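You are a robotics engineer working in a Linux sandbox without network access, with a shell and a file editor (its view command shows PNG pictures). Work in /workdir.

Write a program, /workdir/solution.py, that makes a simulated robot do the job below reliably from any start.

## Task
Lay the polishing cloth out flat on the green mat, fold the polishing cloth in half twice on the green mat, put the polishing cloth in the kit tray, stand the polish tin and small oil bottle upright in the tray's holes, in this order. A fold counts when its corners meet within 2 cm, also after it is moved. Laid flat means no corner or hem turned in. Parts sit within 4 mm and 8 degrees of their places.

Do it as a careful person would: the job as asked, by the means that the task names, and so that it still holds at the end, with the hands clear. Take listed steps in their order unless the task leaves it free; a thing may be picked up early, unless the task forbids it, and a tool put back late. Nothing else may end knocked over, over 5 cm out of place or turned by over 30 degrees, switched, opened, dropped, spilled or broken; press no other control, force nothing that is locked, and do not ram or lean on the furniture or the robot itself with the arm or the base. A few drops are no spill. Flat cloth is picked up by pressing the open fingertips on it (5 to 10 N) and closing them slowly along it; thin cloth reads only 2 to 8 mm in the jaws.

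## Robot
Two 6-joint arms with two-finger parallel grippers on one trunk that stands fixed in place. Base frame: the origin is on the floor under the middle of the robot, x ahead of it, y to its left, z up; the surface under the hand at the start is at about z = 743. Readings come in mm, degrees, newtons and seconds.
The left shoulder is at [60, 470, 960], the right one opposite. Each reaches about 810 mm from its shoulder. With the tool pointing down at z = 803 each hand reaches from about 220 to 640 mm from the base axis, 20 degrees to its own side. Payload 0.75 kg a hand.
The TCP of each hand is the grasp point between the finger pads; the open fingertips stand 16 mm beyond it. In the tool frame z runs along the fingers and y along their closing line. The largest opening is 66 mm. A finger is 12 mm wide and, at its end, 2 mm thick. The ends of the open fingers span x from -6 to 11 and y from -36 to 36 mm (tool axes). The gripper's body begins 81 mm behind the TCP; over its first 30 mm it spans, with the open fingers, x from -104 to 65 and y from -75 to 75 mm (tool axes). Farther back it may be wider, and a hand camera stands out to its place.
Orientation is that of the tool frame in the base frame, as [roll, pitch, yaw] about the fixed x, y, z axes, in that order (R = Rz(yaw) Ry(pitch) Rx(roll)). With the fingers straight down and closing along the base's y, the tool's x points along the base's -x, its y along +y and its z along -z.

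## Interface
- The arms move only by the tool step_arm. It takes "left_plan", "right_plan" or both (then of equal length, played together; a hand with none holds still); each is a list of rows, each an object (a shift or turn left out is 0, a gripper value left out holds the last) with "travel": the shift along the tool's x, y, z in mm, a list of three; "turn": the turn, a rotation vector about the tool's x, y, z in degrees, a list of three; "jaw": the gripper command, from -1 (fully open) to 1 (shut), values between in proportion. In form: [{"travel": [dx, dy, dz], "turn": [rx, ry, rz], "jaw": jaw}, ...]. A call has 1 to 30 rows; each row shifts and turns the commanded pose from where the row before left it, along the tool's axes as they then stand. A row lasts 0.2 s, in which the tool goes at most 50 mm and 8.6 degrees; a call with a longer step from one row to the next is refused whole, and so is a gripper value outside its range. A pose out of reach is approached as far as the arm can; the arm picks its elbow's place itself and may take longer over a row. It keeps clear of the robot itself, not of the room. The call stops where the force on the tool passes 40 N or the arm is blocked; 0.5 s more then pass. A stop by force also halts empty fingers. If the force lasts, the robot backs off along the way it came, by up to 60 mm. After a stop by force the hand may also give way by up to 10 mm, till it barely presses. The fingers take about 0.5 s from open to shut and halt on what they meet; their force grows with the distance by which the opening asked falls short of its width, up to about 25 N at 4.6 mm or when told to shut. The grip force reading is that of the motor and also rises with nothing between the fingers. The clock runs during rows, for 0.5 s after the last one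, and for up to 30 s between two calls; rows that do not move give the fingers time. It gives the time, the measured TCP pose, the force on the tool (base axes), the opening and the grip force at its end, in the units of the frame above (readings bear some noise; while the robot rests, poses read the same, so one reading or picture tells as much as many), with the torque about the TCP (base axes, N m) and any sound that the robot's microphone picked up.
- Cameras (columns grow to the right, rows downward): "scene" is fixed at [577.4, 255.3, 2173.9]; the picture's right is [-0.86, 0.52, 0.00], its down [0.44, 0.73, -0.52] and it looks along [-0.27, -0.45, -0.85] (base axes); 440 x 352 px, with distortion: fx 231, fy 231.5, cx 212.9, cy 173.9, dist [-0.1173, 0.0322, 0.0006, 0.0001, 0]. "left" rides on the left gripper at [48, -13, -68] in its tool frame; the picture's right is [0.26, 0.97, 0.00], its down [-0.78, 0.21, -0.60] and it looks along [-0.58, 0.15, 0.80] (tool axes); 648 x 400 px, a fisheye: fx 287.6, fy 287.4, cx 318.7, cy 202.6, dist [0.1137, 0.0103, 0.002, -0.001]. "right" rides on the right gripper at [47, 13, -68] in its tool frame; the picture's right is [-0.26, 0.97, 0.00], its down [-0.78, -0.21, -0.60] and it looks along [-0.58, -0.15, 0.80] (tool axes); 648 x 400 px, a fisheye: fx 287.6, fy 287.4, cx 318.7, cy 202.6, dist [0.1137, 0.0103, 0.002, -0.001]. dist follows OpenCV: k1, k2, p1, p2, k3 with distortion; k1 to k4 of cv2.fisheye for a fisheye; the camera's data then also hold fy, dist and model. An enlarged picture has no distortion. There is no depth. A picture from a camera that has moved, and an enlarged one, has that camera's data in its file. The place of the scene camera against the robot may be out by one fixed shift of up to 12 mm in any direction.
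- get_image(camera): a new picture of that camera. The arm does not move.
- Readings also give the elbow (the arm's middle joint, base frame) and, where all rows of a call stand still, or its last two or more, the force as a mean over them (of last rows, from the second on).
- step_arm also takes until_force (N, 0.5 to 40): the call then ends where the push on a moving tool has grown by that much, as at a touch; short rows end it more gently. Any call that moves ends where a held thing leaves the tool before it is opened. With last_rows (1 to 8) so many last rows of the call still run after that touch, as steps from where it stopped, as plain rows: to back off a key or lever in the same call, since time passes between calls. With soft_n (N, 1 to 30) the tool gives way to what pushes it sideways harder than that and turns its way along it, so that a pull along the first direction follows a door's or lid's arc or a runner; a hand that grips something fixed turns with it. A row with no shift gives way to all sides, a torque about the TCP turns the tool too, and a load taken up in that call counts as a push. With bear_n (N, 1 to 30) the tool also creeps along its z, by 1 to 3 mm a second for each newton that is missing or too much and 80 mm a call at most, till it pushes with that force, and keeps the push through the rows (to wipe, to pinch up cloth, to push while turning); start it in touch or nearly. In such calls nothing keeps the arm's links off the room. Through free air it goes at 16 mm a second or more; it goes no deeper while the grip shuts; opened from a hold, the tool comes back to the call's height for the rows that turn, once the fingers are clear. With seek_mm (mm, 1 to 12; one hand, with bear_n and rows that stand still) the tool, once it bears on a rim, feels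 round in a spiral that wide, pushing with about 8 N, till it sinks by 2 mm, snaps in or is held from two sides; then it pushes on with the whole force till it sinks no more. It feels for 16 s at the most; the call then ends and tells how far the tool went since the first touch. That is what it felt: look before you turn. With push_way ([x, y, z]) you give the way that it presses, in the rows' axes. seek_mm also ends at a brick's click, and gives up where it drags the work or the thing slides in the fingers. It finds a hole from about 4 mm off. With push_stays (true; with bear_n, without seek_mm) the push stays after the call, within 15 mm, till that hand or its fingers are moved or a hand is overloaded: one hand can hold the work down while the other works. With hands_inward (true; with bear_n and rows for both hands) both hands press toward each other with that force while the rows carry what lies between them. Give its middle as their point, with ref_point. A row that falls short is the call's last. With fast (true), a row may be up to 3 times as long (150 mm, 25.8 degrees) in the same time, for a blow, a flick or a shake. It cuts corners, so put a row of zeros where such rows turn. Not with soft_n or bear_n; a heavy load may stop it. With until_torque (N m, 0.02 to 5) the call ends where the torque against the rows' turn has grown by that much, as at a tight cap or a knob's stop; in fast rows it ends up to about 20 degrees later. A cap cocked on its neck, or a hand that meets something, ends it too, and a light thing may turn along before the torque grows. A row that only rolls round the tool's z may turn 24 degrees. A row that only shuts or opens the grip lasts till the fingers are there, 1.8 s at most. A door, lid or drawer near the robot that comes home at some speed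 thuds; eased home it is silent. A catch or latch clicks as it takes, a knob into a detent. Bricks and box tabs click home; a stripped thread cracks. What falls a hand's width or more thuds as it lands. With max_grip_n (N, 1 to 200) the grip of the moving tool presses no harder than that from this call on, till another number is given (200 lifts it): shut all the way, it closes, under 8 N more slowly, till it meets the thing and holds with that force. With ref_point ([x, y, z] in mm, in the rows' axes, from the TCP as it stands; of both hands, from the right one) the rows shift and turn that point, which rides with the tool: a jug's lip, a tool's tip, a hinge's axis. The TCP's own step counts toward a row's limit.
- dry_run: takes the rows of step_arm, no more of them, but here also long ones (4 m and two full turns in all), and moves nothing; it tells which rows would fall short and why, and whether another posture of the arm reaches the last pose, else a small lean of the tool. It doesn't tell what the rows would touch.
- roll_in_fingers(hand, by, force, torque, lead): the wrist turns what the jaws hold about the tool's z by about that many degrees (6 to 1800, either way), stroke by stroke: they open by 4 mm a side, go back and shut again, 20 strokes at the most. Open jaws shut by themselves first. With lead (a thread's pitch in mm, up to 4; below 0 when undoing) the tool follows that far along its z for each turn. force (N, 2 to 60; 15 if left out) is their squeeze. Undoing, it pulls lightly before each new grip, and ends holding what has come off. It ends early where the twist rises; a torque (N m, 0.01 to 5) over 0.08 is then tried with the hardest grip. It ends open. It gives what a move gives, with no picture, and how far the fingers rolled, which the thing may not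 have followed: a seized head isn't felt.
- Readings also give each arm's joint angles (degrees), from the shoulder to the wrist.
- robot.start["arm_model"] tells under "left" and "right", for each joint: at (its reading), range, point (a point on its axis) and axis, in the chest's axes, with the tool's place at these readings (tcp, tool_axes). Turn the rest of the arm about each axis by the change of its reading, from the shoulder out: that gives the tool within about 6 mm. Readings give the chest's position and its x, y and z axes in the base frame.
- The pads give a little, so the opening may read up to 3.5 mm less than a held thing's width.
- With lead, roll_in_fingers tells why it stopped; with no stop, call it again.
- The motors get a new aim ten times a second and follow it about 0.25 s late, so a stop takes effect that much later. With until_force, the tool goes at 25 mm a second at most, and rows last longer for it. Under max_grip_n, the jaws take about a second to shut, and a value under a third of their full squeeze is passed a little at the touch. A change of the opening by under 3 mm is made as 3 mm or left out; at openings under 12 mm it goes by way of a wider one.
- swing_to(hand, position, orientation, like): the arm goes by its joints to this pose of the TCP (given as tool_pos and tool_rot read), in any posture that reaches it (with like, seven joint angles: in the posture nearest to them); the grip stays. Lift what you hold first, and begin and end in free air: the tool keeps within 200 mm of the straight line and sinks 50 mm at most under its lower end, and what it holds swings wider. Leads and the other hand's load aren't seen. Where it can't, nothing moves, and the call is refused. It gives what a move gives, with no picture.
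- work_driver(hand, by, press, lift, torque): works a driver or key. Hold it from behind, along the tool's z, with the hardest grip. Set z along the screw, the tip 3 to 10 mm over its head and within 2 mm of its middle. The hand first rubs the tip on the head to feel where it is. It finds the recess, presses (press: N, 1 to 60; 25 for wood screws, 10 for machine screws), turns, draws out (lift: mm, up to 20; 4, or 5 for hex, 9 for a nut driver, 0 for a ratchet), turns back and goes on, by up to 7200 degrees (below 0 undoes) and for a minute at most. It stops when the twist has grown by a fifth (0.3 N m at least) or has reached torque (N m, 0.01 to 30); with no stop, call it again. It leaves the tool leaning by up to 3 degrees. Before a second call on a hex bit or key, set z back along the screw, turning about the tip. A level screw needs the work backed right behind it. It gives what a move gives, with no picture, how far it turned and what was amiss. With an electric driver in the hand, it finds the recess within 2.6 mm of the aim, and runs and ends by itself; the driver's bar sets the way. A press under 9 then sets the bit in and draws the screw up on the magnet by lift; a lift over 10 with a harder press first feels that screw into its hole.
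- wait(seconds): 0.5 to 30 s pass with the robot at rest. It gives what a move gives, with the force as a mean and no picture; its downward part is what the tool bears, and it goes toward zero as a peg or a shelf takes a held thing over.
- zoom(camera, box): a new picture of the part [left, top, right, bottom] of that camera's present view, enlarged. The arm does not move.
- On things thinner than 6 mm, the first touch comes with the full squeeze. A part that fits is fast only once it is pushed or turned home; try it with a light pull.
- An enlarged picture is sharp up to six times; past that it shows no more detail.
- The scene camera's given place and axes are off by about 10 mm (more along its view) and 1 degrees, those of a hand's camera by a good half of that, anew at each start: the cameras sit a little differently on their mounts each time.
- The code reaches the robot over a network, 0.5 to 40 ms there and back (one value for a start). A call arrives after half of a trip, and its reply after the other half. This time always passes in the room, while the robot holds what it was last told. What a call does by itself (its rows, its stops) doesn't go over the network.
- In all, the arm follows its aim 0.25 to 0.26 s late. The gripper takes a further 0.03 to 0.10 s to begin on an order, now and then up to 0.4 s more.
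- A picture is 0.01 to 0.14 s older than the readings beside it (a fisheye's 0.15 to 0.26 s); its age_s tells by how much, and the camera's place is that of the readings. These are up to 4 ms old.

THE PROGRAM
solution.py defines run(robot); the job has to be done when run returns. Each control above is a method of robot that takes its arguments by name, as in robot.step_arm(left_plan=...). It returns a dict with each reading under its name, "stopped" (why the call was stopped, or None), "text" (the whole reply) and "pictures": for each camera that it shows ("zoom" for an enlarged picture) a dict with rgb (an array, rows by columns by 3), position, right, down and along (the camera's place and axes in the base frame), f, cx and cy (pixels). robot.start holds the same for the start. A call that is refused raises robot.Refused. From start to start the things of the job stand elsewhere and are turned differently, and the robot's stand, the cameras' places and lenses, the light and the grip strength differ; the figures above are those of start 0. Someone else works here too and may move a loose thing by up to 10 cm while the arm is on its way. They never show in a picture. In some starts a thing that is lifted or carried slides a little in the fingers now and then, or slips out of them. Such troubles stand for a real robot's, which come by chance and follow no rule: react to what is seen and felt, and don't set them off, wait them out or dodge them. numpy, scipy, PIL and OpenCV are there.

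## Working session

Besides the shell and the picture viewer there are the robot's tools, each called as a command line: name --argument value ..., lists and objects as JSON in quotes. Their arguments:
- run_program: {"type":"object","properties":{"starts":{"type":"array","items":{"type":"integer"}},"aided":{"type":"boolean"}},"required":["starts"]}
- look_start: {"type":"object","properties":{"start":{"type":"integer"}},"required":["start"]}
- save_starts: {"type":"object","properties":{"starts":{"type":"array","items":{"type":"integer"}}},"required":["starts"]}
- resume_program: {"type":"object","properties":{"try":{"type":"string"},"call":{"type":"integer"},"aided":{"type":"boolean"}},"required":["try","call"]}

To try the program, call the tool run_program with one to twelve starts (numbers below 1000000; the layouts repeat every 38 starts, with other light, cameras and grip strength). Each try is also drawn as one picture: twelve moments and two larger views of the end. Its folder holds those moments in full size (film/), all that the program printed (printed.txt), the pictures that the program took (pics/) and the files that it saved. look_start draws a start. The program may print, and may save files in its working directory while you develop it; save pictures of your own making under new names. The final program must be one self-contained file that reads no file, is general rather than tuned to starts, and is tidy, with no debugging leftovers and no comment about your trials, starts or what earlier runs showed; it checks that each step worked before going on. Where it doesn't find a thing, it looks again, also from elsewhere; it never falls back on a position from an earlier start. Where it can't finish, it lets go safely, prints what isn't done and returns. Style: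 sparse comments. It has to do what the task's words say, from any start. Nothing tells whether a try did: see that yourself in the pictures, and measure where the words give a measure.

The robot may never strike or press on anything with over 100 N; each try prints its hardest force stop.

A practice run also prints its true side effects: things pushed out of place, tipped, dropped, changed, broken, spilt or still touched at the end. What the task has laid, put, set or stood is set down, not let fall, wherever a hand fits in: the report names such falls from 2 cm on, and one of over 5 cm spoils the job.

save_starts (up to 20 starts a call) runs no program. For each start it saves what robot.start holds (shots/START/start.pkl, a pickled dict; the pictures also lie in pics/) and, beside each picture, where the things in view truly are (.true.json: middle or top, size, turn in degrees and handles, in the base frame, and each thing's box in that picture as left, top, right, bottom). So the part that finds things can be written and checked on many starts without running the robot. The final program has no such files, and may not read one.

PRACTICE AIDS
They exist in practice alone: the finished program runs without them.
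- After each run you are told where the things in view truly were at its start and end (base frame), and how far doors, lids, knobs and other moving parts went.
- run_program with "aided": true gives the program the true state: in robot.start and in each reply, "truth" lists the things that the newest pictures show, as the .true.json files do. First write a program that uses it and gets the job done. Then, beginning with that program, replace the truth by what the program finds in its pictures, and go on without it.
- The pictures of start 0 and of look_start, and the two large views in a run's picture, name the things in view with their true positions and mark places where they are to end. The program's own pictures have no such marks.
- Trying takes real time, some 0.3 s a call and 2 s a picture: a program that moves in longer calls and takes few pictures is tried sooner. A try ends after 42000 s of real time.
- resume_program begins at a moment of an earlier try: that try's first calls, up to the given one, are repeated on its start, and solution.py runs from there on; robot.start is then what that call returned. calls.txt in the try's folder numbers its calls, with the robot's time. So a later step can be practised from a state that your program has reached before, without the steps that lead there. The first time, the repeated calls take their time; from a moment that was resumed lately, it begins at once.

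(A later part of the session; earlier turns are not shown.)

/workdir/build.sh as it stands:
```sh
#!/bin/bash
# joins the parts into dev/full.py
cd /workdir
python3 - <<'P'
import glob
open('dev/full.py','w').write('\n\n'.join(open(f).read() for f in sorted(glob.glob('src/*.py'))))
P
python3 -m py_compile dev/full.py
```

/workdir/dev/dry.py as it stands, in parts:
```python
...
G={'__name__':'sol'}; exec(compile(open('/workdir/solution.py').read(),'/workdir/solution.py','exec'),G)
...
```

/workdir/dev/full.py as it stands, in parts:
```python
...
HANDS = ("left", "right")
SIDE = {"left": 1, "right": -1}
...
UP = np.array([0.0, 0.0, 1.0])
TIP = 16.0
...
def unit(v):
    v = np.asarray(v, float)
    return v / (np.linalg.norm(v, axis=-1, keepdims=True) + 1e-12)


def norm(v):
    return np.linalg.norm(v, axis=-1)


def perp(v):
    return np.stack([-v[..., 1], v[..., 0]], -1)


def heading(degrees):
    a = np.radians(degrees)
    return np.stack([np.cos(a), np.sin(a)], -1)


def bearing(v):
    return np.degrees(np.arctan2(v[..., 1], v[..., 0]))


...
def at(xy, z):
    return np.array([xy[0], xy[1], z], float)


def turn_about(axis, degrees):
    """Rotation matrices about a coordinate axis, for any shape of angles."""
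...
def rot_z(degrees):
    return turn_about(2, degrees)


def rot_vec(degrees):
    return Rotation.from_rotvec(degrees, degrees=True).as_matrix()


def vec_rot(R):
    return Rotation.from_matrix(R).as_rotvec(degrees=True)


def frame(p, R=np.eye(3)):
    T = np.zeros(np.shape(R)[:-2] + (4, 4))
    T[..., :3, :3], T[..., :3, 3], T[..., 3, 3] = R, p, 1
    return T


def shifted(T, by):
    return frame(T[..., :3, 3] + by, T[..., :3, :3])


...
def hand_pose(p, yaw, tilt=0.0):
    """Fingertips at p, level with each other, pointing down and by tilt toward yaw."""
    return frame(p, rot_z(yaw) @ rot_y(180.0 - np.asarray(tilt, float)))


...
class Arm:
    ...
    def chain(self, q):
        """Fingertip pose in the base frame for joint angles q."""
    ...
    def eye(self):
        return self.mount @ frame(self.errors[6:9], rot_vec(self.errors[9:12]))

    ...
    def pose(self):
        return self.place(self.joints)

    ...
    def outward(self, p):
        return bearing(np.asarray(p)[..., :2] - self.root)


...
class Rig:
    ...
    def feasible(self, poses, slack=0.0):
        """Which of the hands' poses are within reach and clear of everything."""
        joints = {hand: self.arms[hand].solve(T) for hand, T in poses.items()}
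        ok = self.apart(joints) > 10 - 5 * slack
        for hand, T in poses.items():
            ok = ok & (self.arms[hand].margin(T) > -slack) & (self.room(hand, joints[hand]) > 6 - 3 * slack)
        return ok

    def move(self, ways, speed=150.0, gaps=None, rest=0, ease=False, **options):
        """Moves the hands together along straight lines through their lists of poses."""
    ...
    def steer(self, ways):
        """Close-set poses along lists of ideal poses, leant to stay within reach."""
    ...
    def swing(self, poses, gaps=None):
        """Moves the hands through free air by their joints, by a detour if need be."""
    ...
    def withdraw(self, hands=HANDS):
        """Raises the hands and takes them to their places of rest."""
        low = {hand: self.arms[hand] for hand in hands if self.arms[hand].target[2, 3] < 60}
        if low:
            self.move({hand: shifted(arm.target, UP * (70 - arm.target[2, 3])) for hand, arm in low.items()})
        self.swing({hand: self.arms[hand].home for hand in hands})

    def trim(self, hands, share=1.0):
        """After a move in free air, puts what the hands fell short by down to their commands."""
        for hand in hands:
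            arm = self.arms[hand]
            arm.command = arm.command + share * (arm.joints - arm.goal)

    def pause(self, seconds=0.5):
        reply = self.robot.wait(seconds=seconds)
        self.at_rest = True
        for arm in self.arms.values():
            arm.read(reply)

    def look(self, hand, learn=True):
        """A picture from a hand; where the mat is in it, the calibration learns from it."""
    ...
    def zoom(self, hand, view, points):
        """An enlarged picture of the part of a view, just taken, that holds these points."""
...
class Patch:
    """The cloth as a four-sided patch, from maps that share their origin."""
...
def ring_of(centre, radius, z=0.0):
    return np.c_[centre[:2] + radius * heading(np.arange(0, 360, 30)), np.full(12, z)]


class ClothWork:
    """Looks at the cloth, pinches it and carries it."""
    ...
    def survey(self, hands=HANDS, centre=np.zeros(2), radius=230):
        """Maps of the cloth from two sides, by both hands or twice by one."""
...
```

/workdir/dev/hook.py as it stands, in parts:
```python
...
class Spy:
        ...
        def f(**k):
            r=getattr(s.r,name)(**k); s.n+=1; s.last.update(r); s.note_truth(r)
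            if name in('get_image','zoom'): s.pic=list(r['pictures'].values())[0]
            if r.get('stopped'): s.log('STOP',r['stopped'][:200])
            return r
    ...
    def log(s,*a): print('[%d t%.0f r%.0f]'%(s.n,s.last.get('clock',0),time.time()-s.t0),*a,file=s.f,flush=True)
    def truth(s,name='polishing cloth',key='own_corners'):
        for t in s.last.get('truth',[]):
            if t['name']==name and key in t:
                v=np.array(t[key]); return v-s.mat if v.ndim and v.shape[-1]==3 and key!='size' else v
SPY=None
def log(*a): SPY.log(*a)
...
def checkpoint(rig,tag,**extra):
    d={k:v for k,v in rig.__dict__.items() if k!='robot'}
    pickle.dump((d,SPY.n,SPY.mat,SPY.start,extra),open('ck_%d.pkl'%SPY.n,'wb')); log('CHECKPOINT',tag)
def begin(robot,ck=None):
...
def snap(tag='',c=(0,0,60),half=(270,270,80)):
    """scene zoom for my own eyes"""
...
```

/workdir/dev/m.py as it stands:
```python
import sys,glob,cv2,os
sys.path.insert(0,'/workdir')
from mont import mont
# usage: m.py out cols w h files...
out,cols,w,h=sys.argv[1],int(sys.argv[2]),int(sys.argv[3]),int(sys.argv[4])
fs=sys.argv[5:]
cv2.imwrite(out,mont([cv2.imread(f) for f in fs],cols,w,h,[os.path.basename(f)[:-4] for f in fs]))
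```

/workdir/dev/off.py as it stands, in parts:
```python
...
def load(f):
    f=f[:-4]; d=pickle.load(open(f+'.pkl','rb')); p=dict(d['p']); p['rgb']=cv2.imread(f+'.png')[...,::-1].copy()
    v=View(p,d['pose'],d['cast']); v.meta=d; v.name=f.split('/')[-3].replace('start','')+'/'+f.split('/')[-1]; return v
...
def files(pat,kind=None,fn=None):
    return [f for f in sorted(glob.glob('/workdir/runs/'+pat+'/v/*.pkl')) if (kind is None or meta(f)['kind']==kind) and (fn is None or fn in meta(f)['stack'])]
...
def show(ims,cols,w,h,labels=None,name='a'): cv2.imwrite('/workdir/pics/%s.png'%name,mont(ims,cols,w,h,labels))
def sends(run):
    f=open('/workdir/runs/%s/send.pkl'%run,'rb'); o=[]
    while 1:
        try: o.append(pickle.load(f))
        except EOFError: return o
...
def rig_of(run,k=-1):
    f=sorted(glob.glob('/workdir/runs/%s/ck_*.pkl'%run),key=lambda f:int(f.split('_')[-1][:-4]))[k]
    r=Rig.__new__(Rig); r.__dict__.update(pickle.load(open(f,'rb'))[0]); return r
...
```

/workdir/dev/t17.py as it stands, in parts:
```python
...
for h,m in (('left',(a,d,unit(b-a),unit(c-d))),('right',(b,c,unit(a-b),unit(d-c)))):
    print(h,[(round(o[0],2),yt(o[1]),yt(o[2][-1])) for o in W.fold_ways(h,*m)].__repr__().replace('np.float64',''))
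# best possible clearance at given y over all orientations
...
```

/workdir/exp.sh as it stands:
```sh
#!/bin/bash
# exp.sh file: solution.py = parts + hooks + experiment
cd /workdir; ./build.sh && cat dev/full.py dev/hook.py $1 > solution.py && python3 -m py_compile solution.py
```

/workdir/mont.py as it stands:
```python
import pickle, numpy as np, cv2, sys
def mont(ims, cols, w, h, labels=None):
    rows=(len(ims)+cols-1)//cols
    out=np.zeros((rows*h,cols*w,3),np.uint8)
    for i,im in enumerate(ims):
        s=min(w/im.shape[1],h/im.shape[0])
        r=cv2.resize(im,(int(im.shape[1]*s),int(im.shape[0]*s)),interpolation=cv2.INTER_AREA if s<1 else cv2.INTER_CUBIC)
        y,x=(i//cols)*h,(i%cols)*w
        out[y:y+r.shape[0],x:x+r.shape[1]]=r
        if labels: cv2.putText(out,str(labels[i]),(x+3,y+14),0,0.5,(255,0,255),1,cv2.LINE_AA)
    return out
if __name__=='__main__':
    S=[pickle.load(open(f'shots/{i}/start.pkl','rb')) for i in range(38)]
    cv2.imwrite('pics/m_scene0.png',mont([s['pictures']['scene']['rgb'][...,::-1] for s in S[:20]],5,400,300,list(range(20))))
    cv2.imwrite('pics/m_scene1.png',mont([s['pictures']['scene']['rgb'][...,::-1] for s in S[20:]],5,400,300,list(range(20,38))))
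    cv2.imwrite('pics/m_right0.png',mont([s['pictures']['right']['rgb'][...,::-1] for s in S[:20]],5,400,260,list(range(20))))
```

resume_program --try "018_start4" --call 128 --aided true

```text
start 4: the program ran to its end; ended at 243 s after 30 calls; force stops 0; side effects: none; picture: runs/020_start4/film.png
truly, at the start (base frame, mm): polishing cloth middle [576.0, -12.0, 758.0], its own corners [[541.0, 92.0, 748.0], [565.0, -12.0, 744.0], [678.0, -125.0, 745.0], [504.0, 33.0, 744.0]], 26% lying open; green mat top [493.0, -19.0, 743.0], turned -90.0 degrees; kit tray top [414.0, -404.0, 745.0], turned -90.0 degrees; polish tin middle [419.0, 273.0, 754.0], turned 114.0 degrees; small oil bottle middle [293.0, 301.0, 777.0], turned 128.0 degrees; kit tray middle [453.0, -404.0, 755.0], turned -90.0 degrees
truly, at the end (base frame, mm): polishing cloth middle [434.0, -47.0, 751.0], its own corners [[532.0, 4.0, 744.0], [538.0, 13.0, 744.0], [540.0, -82.0, 753.0], [464.0, -56.0, 744.0]], 31% lying open; green mat top [493.0, -19.0, 743.0], turned -90.0 degrees; kit tray top [414.0, -404.0, 745.0], turned -90.0 degrees; polish tin middle [419.0, 273.0, 754.0], turned 114.0 degrees; small oil bottle middle [293.0, 301.0, 777.0], turned 128.0 degrees; kit tray middle [453.0, -404.0, 755.0], turned -90.0 degrees
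```

```bash
cd /workdir && sed 's/np.float64//g' runs/020_start4/log.txt | cut -c1-200; python3 dev/m.py pics/a.png 4 450 400 runs/020_start4/s/*.png runs/020_start4/v/{0138_left,0140_right}.png
```

```text
[134 t219 r41] pinch (True, [2.0, 2.8], [('left', [0, 73, 2], 69, 17), ('right', [-68, -39, 2], 59, 18)])
[135 t219 r42] snap b0 [[-118, 166, 1], [133, 6, 10], [139, -1, 6], [-135, 160, 1]] 0.48 gaps [2.0, 2.8]
[142 t224 r66] snap b1 [[1, 82, 20], [8, 75, 25], [2, 5, 7], [-75, 37, 1]] 0.1 gaps [2.0, 2.8]
[144 t227 r80] snap b2 [[81, 5, 18], [101, 1, 28], [49, -52, 1], [-13, -37, 1]] 0.11 gaps [2.0, 2.6]
[146 t228 r89] snap b3 [[49, 21, 1], [65, 12, 1], [50, -51, 3], [-26, -38, 1]] 0.17 gaps [2.0, 2.6]
[148 t232 r108] snap b4 [[39, 23, 1], [44, 31, 2], [46, -62, 10], [-29, -37, 1]] 0.29 gaps [2.0, 2.6]
[152 t239 r124] snap b5 [[39, 23, 1], [45, 32, 1], [47, -63, 10], [-29, -37, 1]] 0.31 gaps [27.8, 28.3]
[158 t243 r130] patch NOTFLAT [146.1 201.4 158.4 160.5] [113.  101.7  98.8  92.1] 180.16103907338012 297 381 [-67.2 -13.2] [[39, 23, 1], [45, 32, 1], [47, -63, 10], [-29, -37, 1]] 0.31
[158 t243 r130] CHECKPOINT f2
```

View /workdir/pics/a.png

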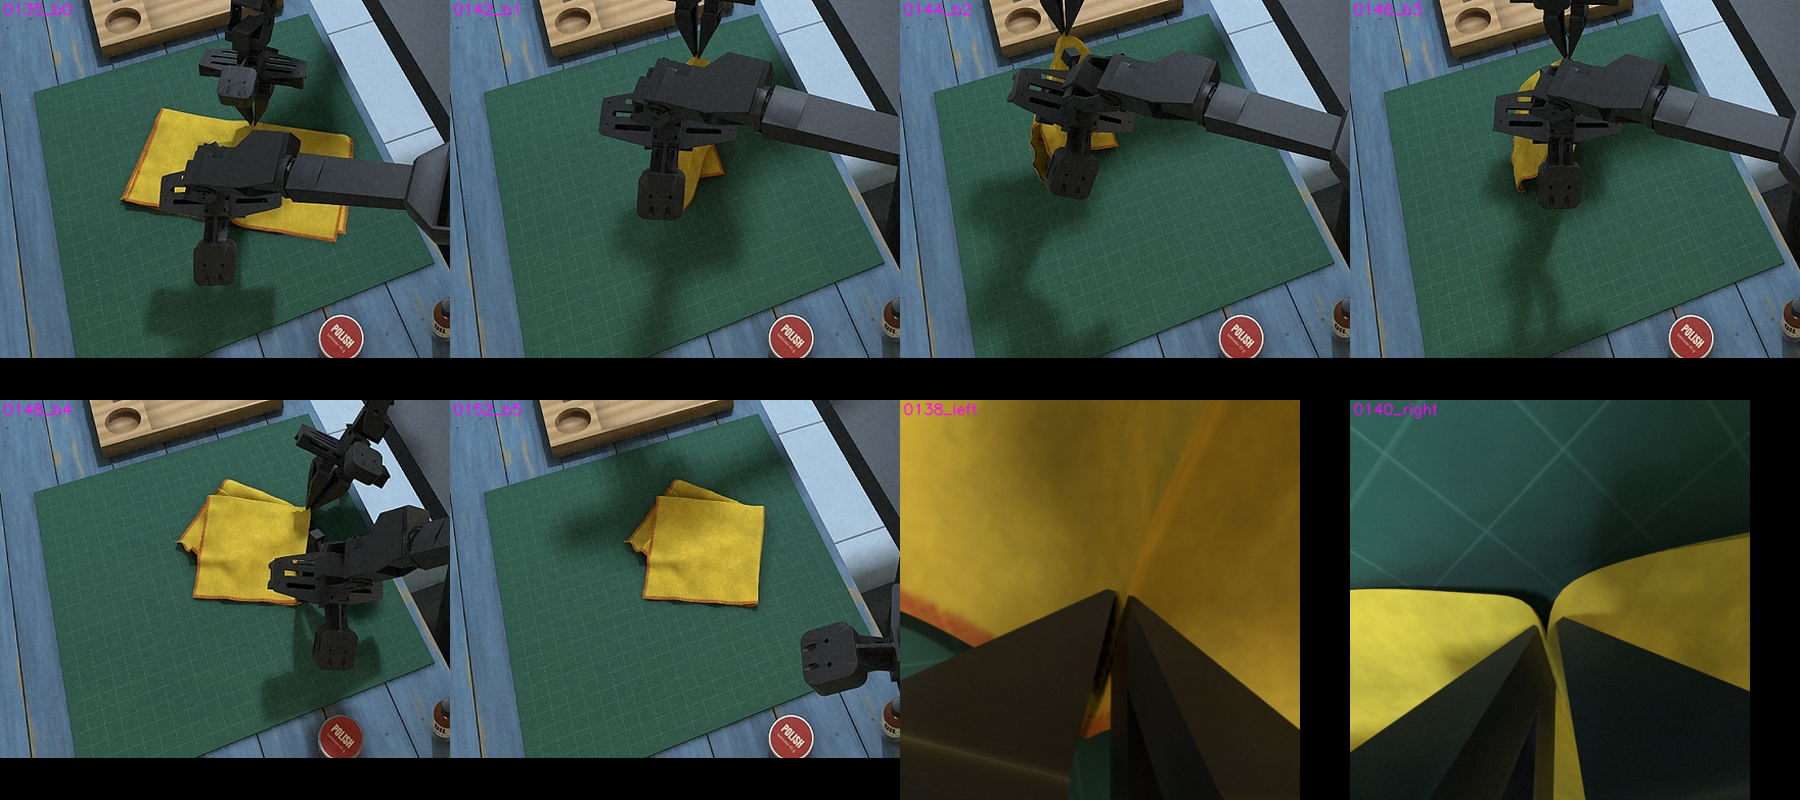

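```bash
cd /workdir && cat > dev/e9.py <<'E'
def bar(rows,grips):
    return {h:np.array([frame(at(np.array(r[:2])+SIDE[h]*r[4]/2*heading(r[3]),r[2]),rot_z(r[3])@turn_about(0,r[5])@grips[h]) for r in rows]) for h in HANDS}
def film(rig,V):
    rig.pause()
    for h in V:
        a=rig.arms[h]; V[h].pose=a.pose@a.eye; rig.zoom(h,V[h],ring_of(a.pose[:3,3],26,a.pose[2,3]+4))
    log('film',[(float(a.pose[2,3].round(1)),float(a.force[2]),a.gap) for a in rig.arms.values()])
def scoop(p,d,yaw,over,gap,roll,z):
    T=hand_pose(at(p+d*(over-gap/2),z+gap/2*np.sin(np.radians(roll))),yaw); T[:3,:3]=rot_vec(-roll*at(perp(d),0))@T[:3,:3]; return T
@guarded
def run(robot):
    global SNAP
    rig=begin(robot,'018_start4/ck_128.pkl'); W=ClothWork(rig); SNAP=False
    L=np.array([6,84.5]); R=np.array([-75,-50.5]); d=unit(R-L)
    TR=hand_pose(at(R-d*13,3.5),bearing(-d),30)
    P=lambda g,r,z:{'left':scoop(L,d,bearing(d)+90,22,g,r,z),'right':shifted(TR,z*UP)}
    rig.swing(P(30,6,65),dict.fromkeys(HANDS,30)); rig.move(P(30,6,16),70); rig.trim(HANDS); V={'left':rig.look('left',False)}
    rig.move(P(30,6,-5),24); film(rig,V)
    for G,r in(([26,22,18],7),([14,10],9),([5,0,0],10)):
        rig.move(P(G[-1],r,-6),12,dict.fromkeys(HANDS,G),rest=1); film(rig,V)
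    rig.move(P(0,10,25),50,dict.fromkeys(HANDS,0)); film(rig,V); snap('0')
    T=P(0,10,25); L,R=(T[h][:2,3] for h in HANDS); b0=b1=bearing(L-R); span=norm(L-R); m=(L+R)/2; half=163; centre=np.array([-60,-10.]); sign=1; tag='b'
    grips={h:rot_z(-b0)@T[h][:3,:3] for h in HANDS}
    rig.move(rig.steer(bar([(*m,half+15,b0,span+2,0)],grips)),90,ease=True); snap(tag+'1'); film(rig,V)
    d=sign*perp(heading(b1)); s=centre-d*(half/2+45); e=centre+d*(half/2-8)
    rig.move(rig.steer(bar([(*s,half+10,b1,span+2,0)],grips)),110,ease=True)
    rig.move(rig.steer(bar([(*(s+d*70),half-35,b1,span+2,0),(*(e-d*40),35,b1,span+2,-sign*10),(*e,14,b1,span,-sign*20)],grips)),70,ease=True); snap(tag+'4')
    rig.move({h:shifted(a.target,at(d*6,1)) for h,a in rig.arms.items()},10,dict.fromkeys(HANDS,[14,22,28]))
    rig.move(rig.steer({h:[shifted(a.target,at(d*30,5)),shifted(a.target,at(d*35,55))] for h,a in rig.arms.items()}),70)
    rig.withdraw(); snap(tag+'5'); P=Patch(W.survey(HANDS,centre,120)); checkpoint(rig,'f2',P=P.corners)
E
./exp.sh dev/e9.py; python3 dev/dry.py 018_start4 128 60; grep "INFEA\|pinch" /tmp/dry/log.txt | cut -c1-400
```

```text
EXC Failure('a move was out of reach or in the way of something')
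ailure: a move was out of reach or in the way of something


[129 t0 r0] INFEASIBLE rows [0 1] of 2 apart 15 [('left', array([ 2.4, 78.5, 29.8]), array([39.2, 68.2, 26.8, 10.1, 86.6,  5.7]), 'm-5 r49'), ('right', array([-68.3, -39.4,  31.7]), array([ 46.3,  37.2,  95.1,  17.4,  22. , -26.4]), 'm7 r44')]
```

```bash
cd /workdir && sed -i 's/np.radians(roll))),yaw);/np.radians(roll))),yaw,4);/' dev/e9.py; ./exp.sh dev/e9.py; python3 dev/dry.py 018_start4 128 60; grep "INFEA\|pinch" /tmp/dry/log.txt | cut -c1-400
```

```text
EXC IndexError('list index out of range')
             ~~~~~~^^^
IndexError: list index out of range
```

resume_program --try "018_start4" --call 128 --aided true

```text
start 4: the program ran to its end; ended at 247 s after 37 calls; force stops 0; side effects: none; picture: runs/021_start4/film.png
truly, at the start (base frame, mm): polishing cloth middle [576.0, -12.0, 758.0], its own corners [[541.0, 92.0, 748.0], [565.0, -12.0, 744.0], [678.0, -125.0, 745.0], [504.0, 33.0, 744.0]], 26% lying open; green mat top [493.0, -19.0, 743.0], turned -90.0 degrees; kit tray top [414.0, -404.0, 745.0], turned -90.0 degrees; polish tin middle [419.0, 273.0, 754.0], turned 114.0 degrees; small oil bottle middle [293.0, 301.0, 777.0], turned 128.0 degrees; kit tray middle [453.0, -404.0, 755.0], turned -90.0 degrees
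truly, at the end (base frame, mm): polishing cloth middle [427.0, -19.0, 749.0], its own corners [[511.0, 42.0, 744.0], [539.0, 16.0, 744.0], [510.0, 7.0, 744.0], [521.0, 18.0, 749.0]], 28% lying open; green mat top [493.0, -19.0, 743.0], turned -90.0 degrees; kit tray top [414.0, -404.0, 745.0], turned -90.0 degrees; polish tin middle [419.0, 273.0, 754.0], turned 114.0 degrees; small oil bottle middle [293.0, 301.0, 777.0], turned 128.0 degrees; kit tray middle [453.0, -404.0, 755.0], turned -90.0 degrees
```

```bash
cd /workdir && cat > dev/zs.py <<'E'
from off import *
# zs.py run cols size : snaps and zooms in call order
F=sorted([f[:-3]+'png' for f in files(sys.argv[1],'zoom')]+glob.glob('/workdir/runs/%s/s/*.png'%sys.argv[1]),key=os.path.basename)
F=F[eval('slice(%s)'%sys.argv[4])] if len(sys.argv)>4 else F
show([cv2.imread(f)[::-1,::-1] if '/v/' in f else cv2.imread(f) for f in F],int(sys.argv[2]),int(sys.argv[3]),int(sys.argv[3]),[os.path.basename(f)[:-4] for f in F])
E
cut -c1-200 runs/021_start4/log.txt; cd dev; python3 zs.py 021_start4 4 400
```

```text
[135 t213 r16] film [(1.7, 7.98, 29.8), (5.1, 8.93, 30.0)]
[138 t215 r26] film [(1.1, 8.39, 18.1), (5.1, 7.97, 18.4)]
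[141 t218 r41] film [(1.0, 7.65, 9.1), (5.2, 5.95, 9.6)]
[144 t220 r63] film [(2.2, 4.6, 2.2), (5.2, 6.3, 2.5)]
[147 t223 r78] film [(16.2, -4.01, 2.2), (25.6, -4.97, 2.4)]
[148 t223 r79] snap 0 [[-131, 163, 1], [132, -1, 5], [132, 2, 5], [-137, 158, 1]] 0.47 gaps [2.2, 2.4]
[150 t226 r96] snap b1 [[-1, 104, 47], [17, 87, 41], [21, 48, 13], [-7, 90, 26]] 0.11 gaps [2.2, 2.4]
[152 t227 r101] film [(172.6, -3.16, 2.2), (174.0, -4.37, 2.4)]
[155 t235 r149] snap b4 [[18, 61, 1], [43, 35, 1], [19, 27, 1], [27, 37, 7]] 0.26 gaps [2.2, 1.6]
[159 t242 r167] snap b5 [[18, 61, 1], [46, 35, 1], [17, 26, 1], [28, 37, 6]] 0.28 gaps [28.4, 27.7]
[165 t246 r173] patch NOTFLAT [171.  156.2 163.  159.4] [107.3  95.5 114.9 100.3] 171.0643153904402 320 290 [-58.3   0.9] [[18, 61, 1], [46, 35, 1], [17, 26, 1], [28, 37, 6]] 0.28
[165 t246 r173] CHECKPOINT f2
```

View /workdir/pics/a.png

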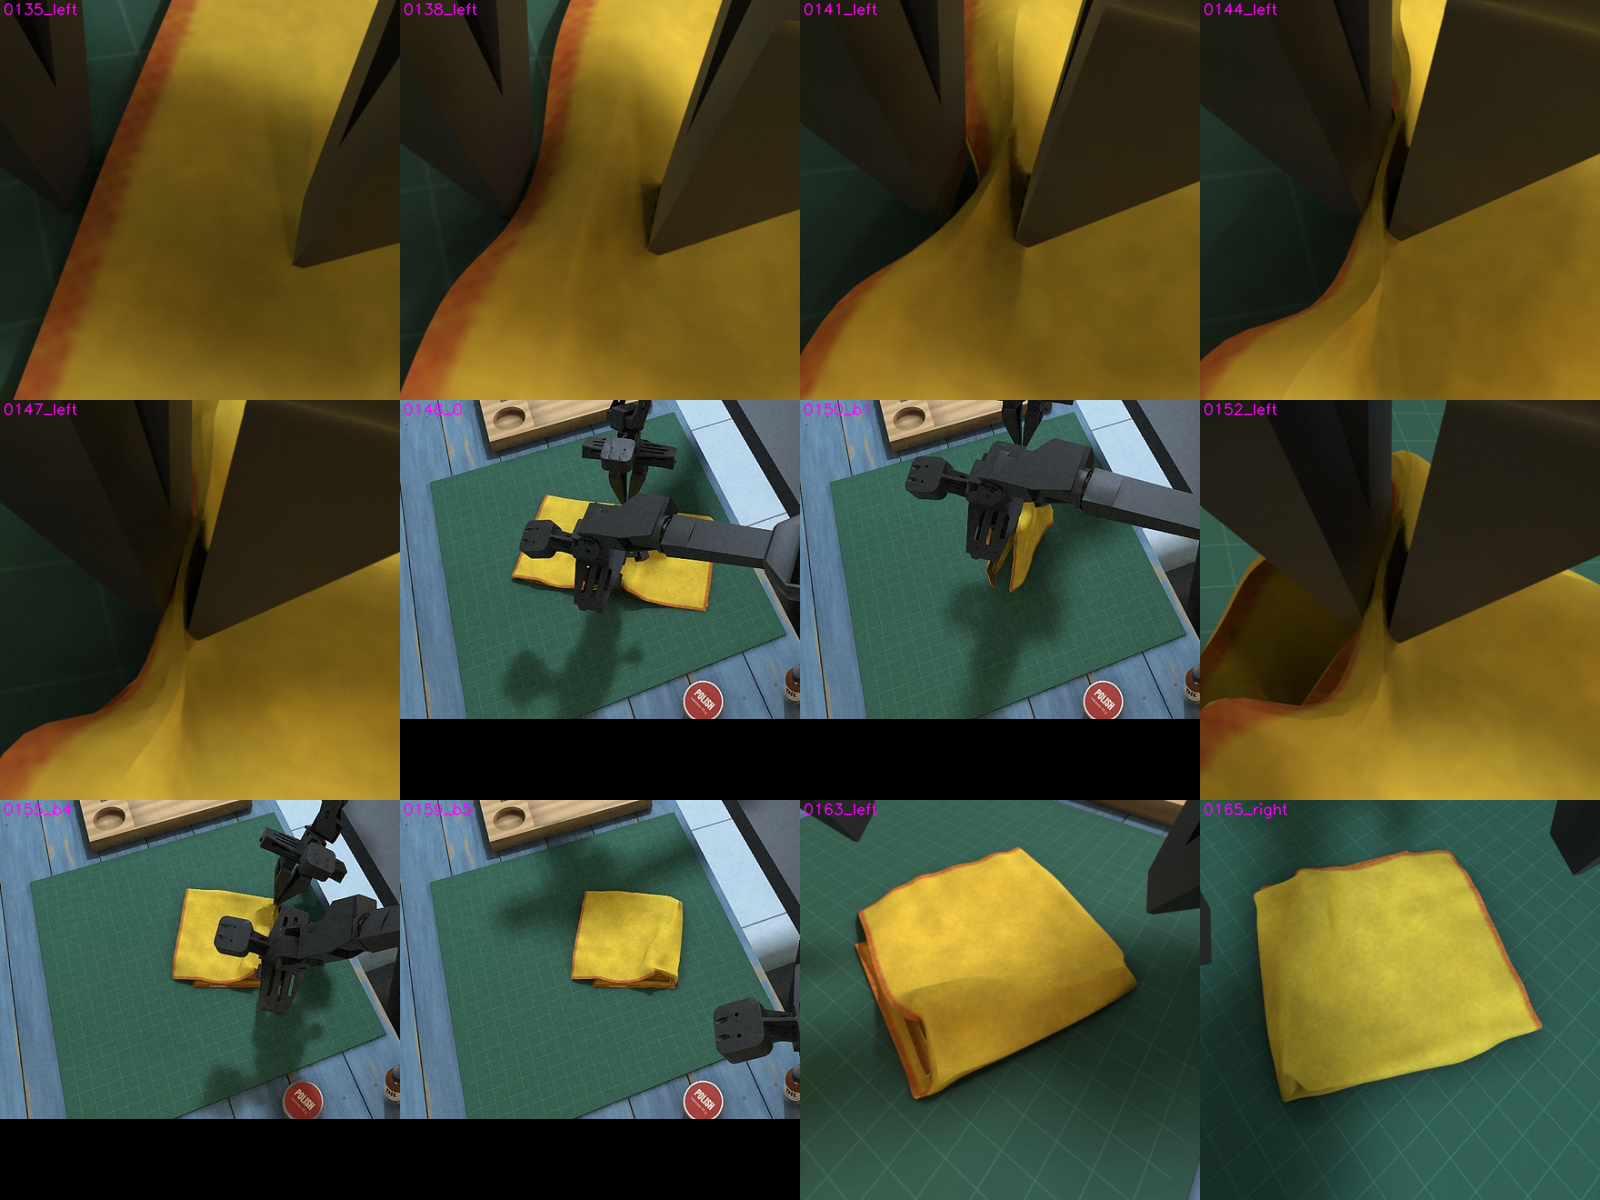

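```bash
cd /workdir && cat > dev/e10.py <<'E'
def film(rig,V):
    rig.pause()
    for h in V:
        a=rig.arms[h]; V[h].pose=a.pose@a.eye; rig.zoom(h,V[h],ring_of(a.pose[:3,3],30,a.pose[2,3]*.7+4))
    log('film',[(float(a.pose[2,3].round(1)),float(a.force[2]),a.gap) for a in rig.arms.values()][0],SPY.truth().astype(int).tolist())
@guarded
def run(robot):
    global SNAP
    rig=begin(robot,'018_start4/ck_128.pkl'); W=ClothWork(rig); SNAP=False; h='left'; rig.withdraw(['right'])
    for s,inset,gap,press in((135,2,28,13),(45,7,50,13)):
        t=SPY.truth(); a,b=(np.array([-134,168.]),np.array([146,1.])) if t is None else (t[0,:2],t[1,:2]); u=unit(b-a); d=-perp(u)
        P=lambda z:{h:hand_pose(at(a+s*u+inset*d,z),bearing(d))}
        rig.swing(P(65),{h:gap}); rig.move(P(16),70); rig.trim([h]); V={h:rig.look(h,False)}
        rig.move(P(-press),24); film(rig,V)
        for G in([.85,.7,.55,.4],[.25,.1,0,0]):
            if rig.move(P(-press),12,{h:gap*np.array(G)},rest=3): rig.move(P(-press),12,{h:gap*G[-1]})
            film(rig,V)
        rig.move(P(20),50,{h:0}); film(rig,V)
        rig.move(P(-2),40); rig.move(P(-2),40,{h:gap*np.array([.3,.6,.9])},rest=2); rig.move(P(40),60)
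E
./exp.sh dev/e10.py; python3 dev/dry.py 018_start4 128 60; grep "INFEA\|pinch" /tmp/dry/log.txt | cut -c1-400
```

```text
 [[-132, 172, 1], [146, 2, 7], [146, 1, 6], [-137, 164, 1]]
```

resume_program --try "018_start4" --call 128 --aided true

```text
start 4: the program ran to its end; ended at 247 s after 39 calls; force stops 0; side effects: none; picture: runs/022_start4/film.png
truly, at the start (base frame, mm): polishing cloth middle [576.0, -12.0, 758.0], its own corners [[541.0, 92.0, 748.0], [565.0, -12.0, 744.0], [678.0, -125.0, 745.0], [504.0, 33.0, 744.0]], 26% lying open; green mat top [493.0, -19.0, 743.0], turned -90.0 degrees; kit tray top [414.0, -404.0, 745.0], turned -90.0 degrees; polish tin middle [419.0, 273.0, 754.0], turned 114.0 degrees; small oil bottle middle [293.0, 301.0, 777.0], turned 128.0 degrees; kit tray middle [453.0, -404.0, 755.0], turned -90.0 degrees
truly, at the end (base frame, mm): polishing cloth middle [458.0, 18.0, 746.0], its own corners [[382.0, 165.0, 745.0], [632.0, 11.0, 750.0], [634.0, 6.0, 748.0], [367.0, 159.0, 744.0]], 49% lying open; green mat top [493.0, -19.0, 743.0], turned -90.0 degrees; kit tray top [414.0, -404.0, 745.0], turned -90.0 degrees; polish tin middle [419.0, 273.0, 754.0], turned 114.0 degrees; small oil bottle middle [293.0, 301.0, 777.0], turned 128.0 degrees; kit tray middle [453.0, -404.0, 755.0], turned -90.0 degrees; teal dowel middle [402.0, -749.0, 783.0], turned -90.0 degrees; teal dowel middle [440.0, -749.0, 783.0], turned -90.0 degrees
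```

```bash
cd /workdir && cut -c1-200 runs/022_start4/log.txt; cd dev; python3 zs.py 022_start4 4 400
```

```text
[136 t216 r25] film (1.1, 14.95, 27.8) [[-121, 172, 1], [146, 0, 8], [147, -1, 6], [-126, 165, 1]]
[139 t219 r44] film (1.0, 13.19, 10.9) [[-104, 174, 1], [148, 1, 7], [148, -1, 6], [-111, 167, 1]]
[142 t222 r73] film (1.1, 13.72, 1.5) [[-96, 175, 1], [148, 3, 7], [148, 2, 5], [-103, 168, 1]]
[145 t224 r87] film (9.7, -4.21, 1.4) [[-110, 179, 1], [144, 19, 8], [146, 13, 5], [-116, 172, 1]]
[155 t235 r122] film (0.8, 21.06, 50.5) [[-109, 176, 1], [146, 15, 8], [148, 9, 5], [-122, 170, 1]]
[158 t238 r138] film (0.8, 17.32, 19.7) [[-94, 166, 1], [146, 16, 7], [148, 11, 5], [-105, 160, 1]]
[161 t240 r154] film (0.6, 16.5, 2.2) [[-82, 161, 1], [146, 17, 7], [147, 12, 5], [-97, 161, 1]]
[164 t243 r169] film (14.7, -4.07, 2.1) [[-89, 170, 1], [139, 30, 7], [141, 25, 5], [-106, 170, 1]]
```

View /workdir/pics/a.png

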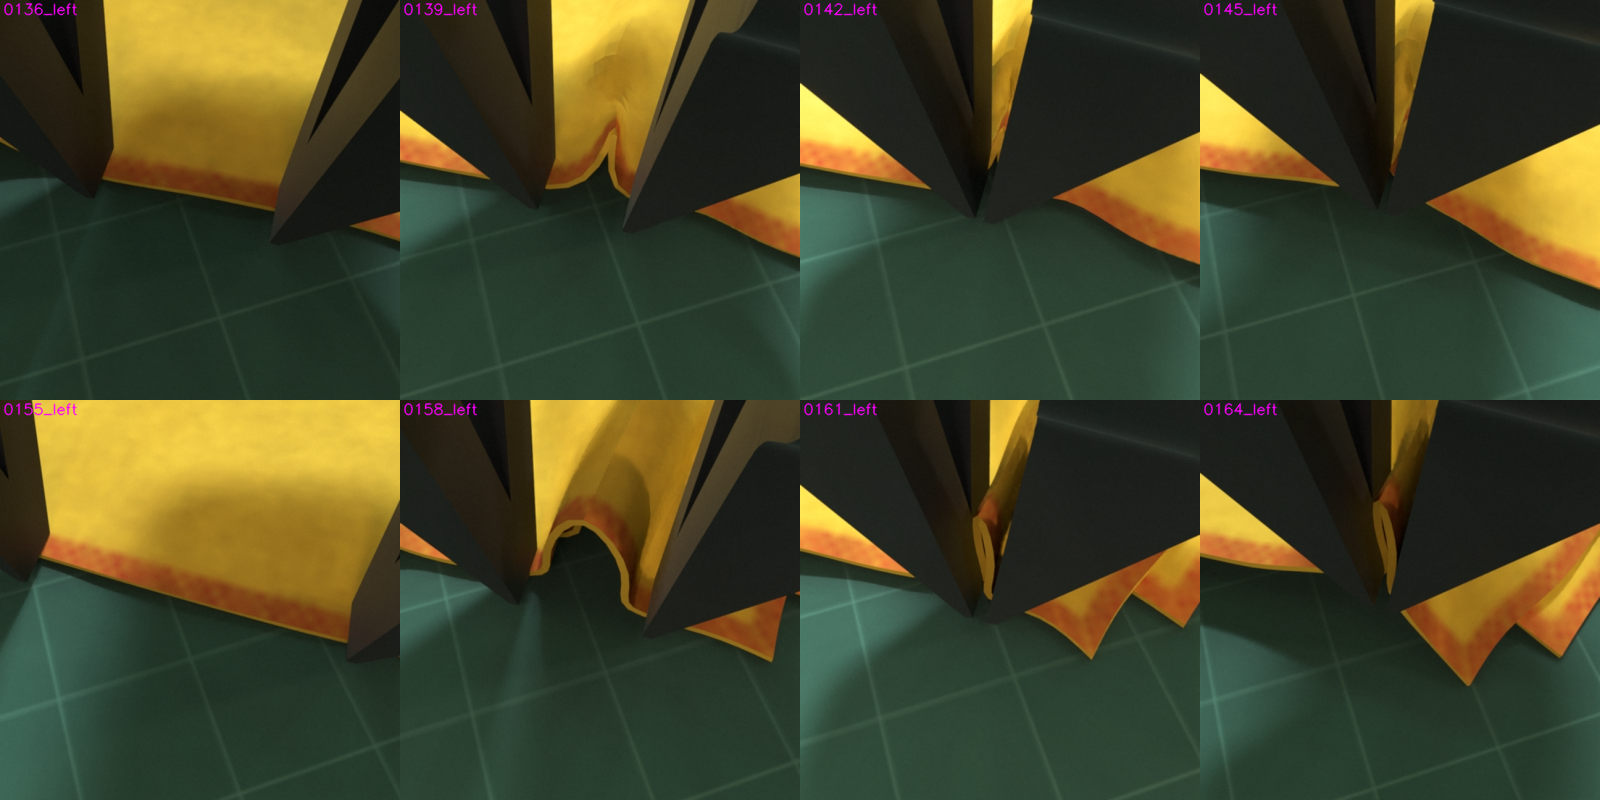

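```bash
cd /workdir/dev && cat > t20.py <<'E'
from off import *
for run,rr in (('013_start5','013_start5'),('013_start18','013_start18'),('013_start25','013_start25')):
  rig=rig_of(rr)
  for h in HANDS:
    arm=rig.arms[h]; S=[s for s in sends(run) if s['h']==h]
    k=[i for i,s in enumerate(S) if s['stop']]; S=S[:k[0]] if k else S
    q=np.array([s['q'] for s in S]); e=np.array([s['cmd']-s['q'] for s in S]); F=np.array([s['F'] for s in S])
    J=np.stack([((arm.chain(q+1e-3*np.eye(6)[i])-arm.chain(q))@frame(-TIP*UP))[:,:3,3]/1e-3 for i in range(6)],1)  # mm/deg
    tau=-np.einsum('nij,nj->ni',J,F)*57.3/1000
    out=[]
    for i in range(5):
        a,b=np.polyfit(tau[:,i],e[:,i],1); out.append('%.3f(%.2f,r%.2f)'%(a,b,np.corrcoef(tau[:,i],e[:,i])[0,1]))
    print(run,h,len(S),' '.join(out))
E
python3 t20.py
```

```text
013_start5 left 37 0.609(-0.02,r0.64) 0.245(-0.06,r0.59) -0.053(0.15,r-0.10) 1.020(0.11,r0.28) 0.278(0.01,r0.63)
013_start5 right 86 0.418(-0.05,r0.65) 0.233(0.10,r0.54) 0.166(0.05,r0.31) 1.717(0.07,r0.52) 0.159(-0.01,r0.36)
013_start18 left 44 0.157(-0.09,r0.31) 0.214(-0.11,r0.57) 0.080(0.14,r0.26) 1.207(0.13,r0.47) 0.084(-0.21,r0.34)
013_start18 right 54 0.241(-0.15,r0.42) 0.198(0.11,r0.34) 0.168(0.33,r0.36) 2.048(0.18,r0.50) 0.093(-0.13,r0.30)
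013_start25 left 42 0.235(-0.07,r0.46) 0.275(-0.40,r0.66) 0.086(0.12,r0.21) 0.801(-0.16,r0.40) 0.133(-0.17,r0.34)
013_start25 right 16 0.195(0.07,r0.29) 0.222(-0.08,r0.57) 0.006(0.20,r0.03) 1.629(-0.21,r0.42) 0.109(-0.13,r0.53)
```

```bash
cd /workdir && cat > dev/e11.py <<'E'
@guarded
def run(robot):
    rig=begin(robot,'018_start4/ck_128.pkl'); rig.withdraw(); D=[]
    for pts,tw,tilt in(([(120,170),(120,-190)],0,0),([(-190,200),(-150,-170)],60,0),([(180,150),(180,-170)],0,30)):
        P=lambda z,dx=0,dy=0:{h:hand_pose(at(p,z)+[dx,dy,0],rig.arms[h].outward(p)+tw,tilt) for h,p in zip(HANDS,pts)}
        if not rig.feasible(P(0)): tilt=14
        rig.swing(P(65),dict.fromkeys(HANDS,0)); rig.move(P(16),70); rig.trim(HANDS)
        for a in((8,),(-2,),(-6,),(-12,),(-18,),(-12,),(-12,3,0),(-12,-3,0),(-12,0,3),(-12,0,-3),(20,),(60,)):
            rig.move(P(*a),20); rig.pause(.6)
            for h,m in rig.arms.items(): D.append(dict(h=h,a=a,cmd=m.command,q=m.joints,goal=m.goal,F=m.force,M=SPY.last[h+'_ft_torque'],d=(m.pose-P(0)[h])[:3,3]))
    pickle.dump(D,open('k.pkl','wb'))
E
./exp.sh dev/e11.py; python3 dev/dry.py 018_start4 128 60; grep "INFEA\|pinch" /tmp/dry/log.txt | cut -c1-400
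cat > dev/t20.py <<'E'
from off import *
rig=rig_of('018_start4'); D=pickle.load(open('/workdir/runs/023_start4/k.pkl','rb'))
for h in HANDS:
    arm=rig.arms[h]; S=[s for s in D if s['h']==h]
    q=np.array([s['q'] for s in S]); e=np.array([s['cmd']-s['q'] for s in S]); F=np.array([s['F'] for s in S]); M=np.array([s['M'] for s in S])
    T=arm.chain(q); Ts=[arm.chain(q+1e-3*np.eye(6)[i]) for i in range(6)]
    J=np.stack([((t-T)@frame(-TIP*UP))[:,:3,3]/1e-3 for t in Ts],1); Wv=np.stack([vec_rot(t[:,:3,:3]@np.swapaxes(T[:,:3,:3],1,2))/1e-3 for t in Ts],1)
    tau=-np.einsum('nij,nj->ni',J,F)*57.3/1000-np.einsum('nij,nj->ni',Wv,M)
    for b in range(3):
        k=slice(12*b,12*b+12); print(h,b,' '.join('%.3f(%.2f,r%.2f)'%(*np.polyfit(tau[k,i],e[k,i],1),np.corrcoef(tau[k,i],e[k,i])[0,1]) for i in range(6)))
    for s in S[:6]+S[12:18]: print(s['a'],s['d'],s['F'])
E
```

```text
EXC KeyError('left_ft_torque')
       ~~~~~~~~^^^^^^^^^^^^^^^^
KeyError: 'left_ft_torque'
```

resume_program --try "018_start4" --call 128 --aided true

```text
start 4: the program ran to its end; ended at 278 s after 54 calls; force stops 4, the hardest at 48 N; side effects: none; picture: runs/023_start4/film.png
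truly, at the start (base frame, mm): polishing cloth middle [576.0, -12.0, 758.0], its own corners [[541.0, 92.0, 748.0], [565.0, -12.0, 744.0], [678.0, -125.0, 745.0], [504.0, 33.0, 744.0]], 26% lying open; green mat top [493.0, -19.0, 743.0], turned -90.0 degrees; kit tray top [414.0, -404.0, 745.0], turned -90.0 degrees; polish tin middle [419.0, 273.0, 754.0], turned 114.0 degrees; small oil bottle middle [293.0, 301.0, 777.0], turned 128.0 degrees; kit tray middle [453.0, -404.0, 755.0], turned -90.0 degrees
truly, at the end (base frame, mm): polishing cloth middle [461.0, -1.0, 745.0], its own corners [[361.0, 153.0, 744.0], [639.0, -17.0, 750.0], [639.0, -18.0, 749.0], [356.0, 145.0, 744.0]], 51% lying open; green mat top [493.0, -19.0, 743.0], turned -90.0 degrees; kit tray top [414.0, -404.0, 745.0], turned -90.0 degrees; polish tin middle [419.0, 273.0, 754.0], turned 114.0 degrees; small oil bottle middle [293.0, 301.0, 777.0], turned 128.0 degrees; kit tray middle [453.0, -404.0, 755.0], turned -90.0 degrees; teak offcut middle [868.0, -379.0, 751.0], turned -102.0 degrees; enamel can middle [878.0, -519.0, 767.0], turned -81.0 degrees
EXC Failure('a move was out of reach or in the way of something')
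```

```bash
cd /workdir/dev && python3 t20.py
```

```text
Traceback (most recent call last):
  File "/workdir/dev/t20.py", line 2, in <module>
    rig=rig_of('018_start4'); D=pickle.load(open('/workdir/runs/023_start4/k.pkl','rb'))
                                            ~~~~^^^^^^^^^^^^^^^^^^^^^^^^^^^^^^^^^^^^^^^
FileNotFoundError: [Errno 2] No such file or directory: '/workdir/runs/023_start4/k.pkl'
```

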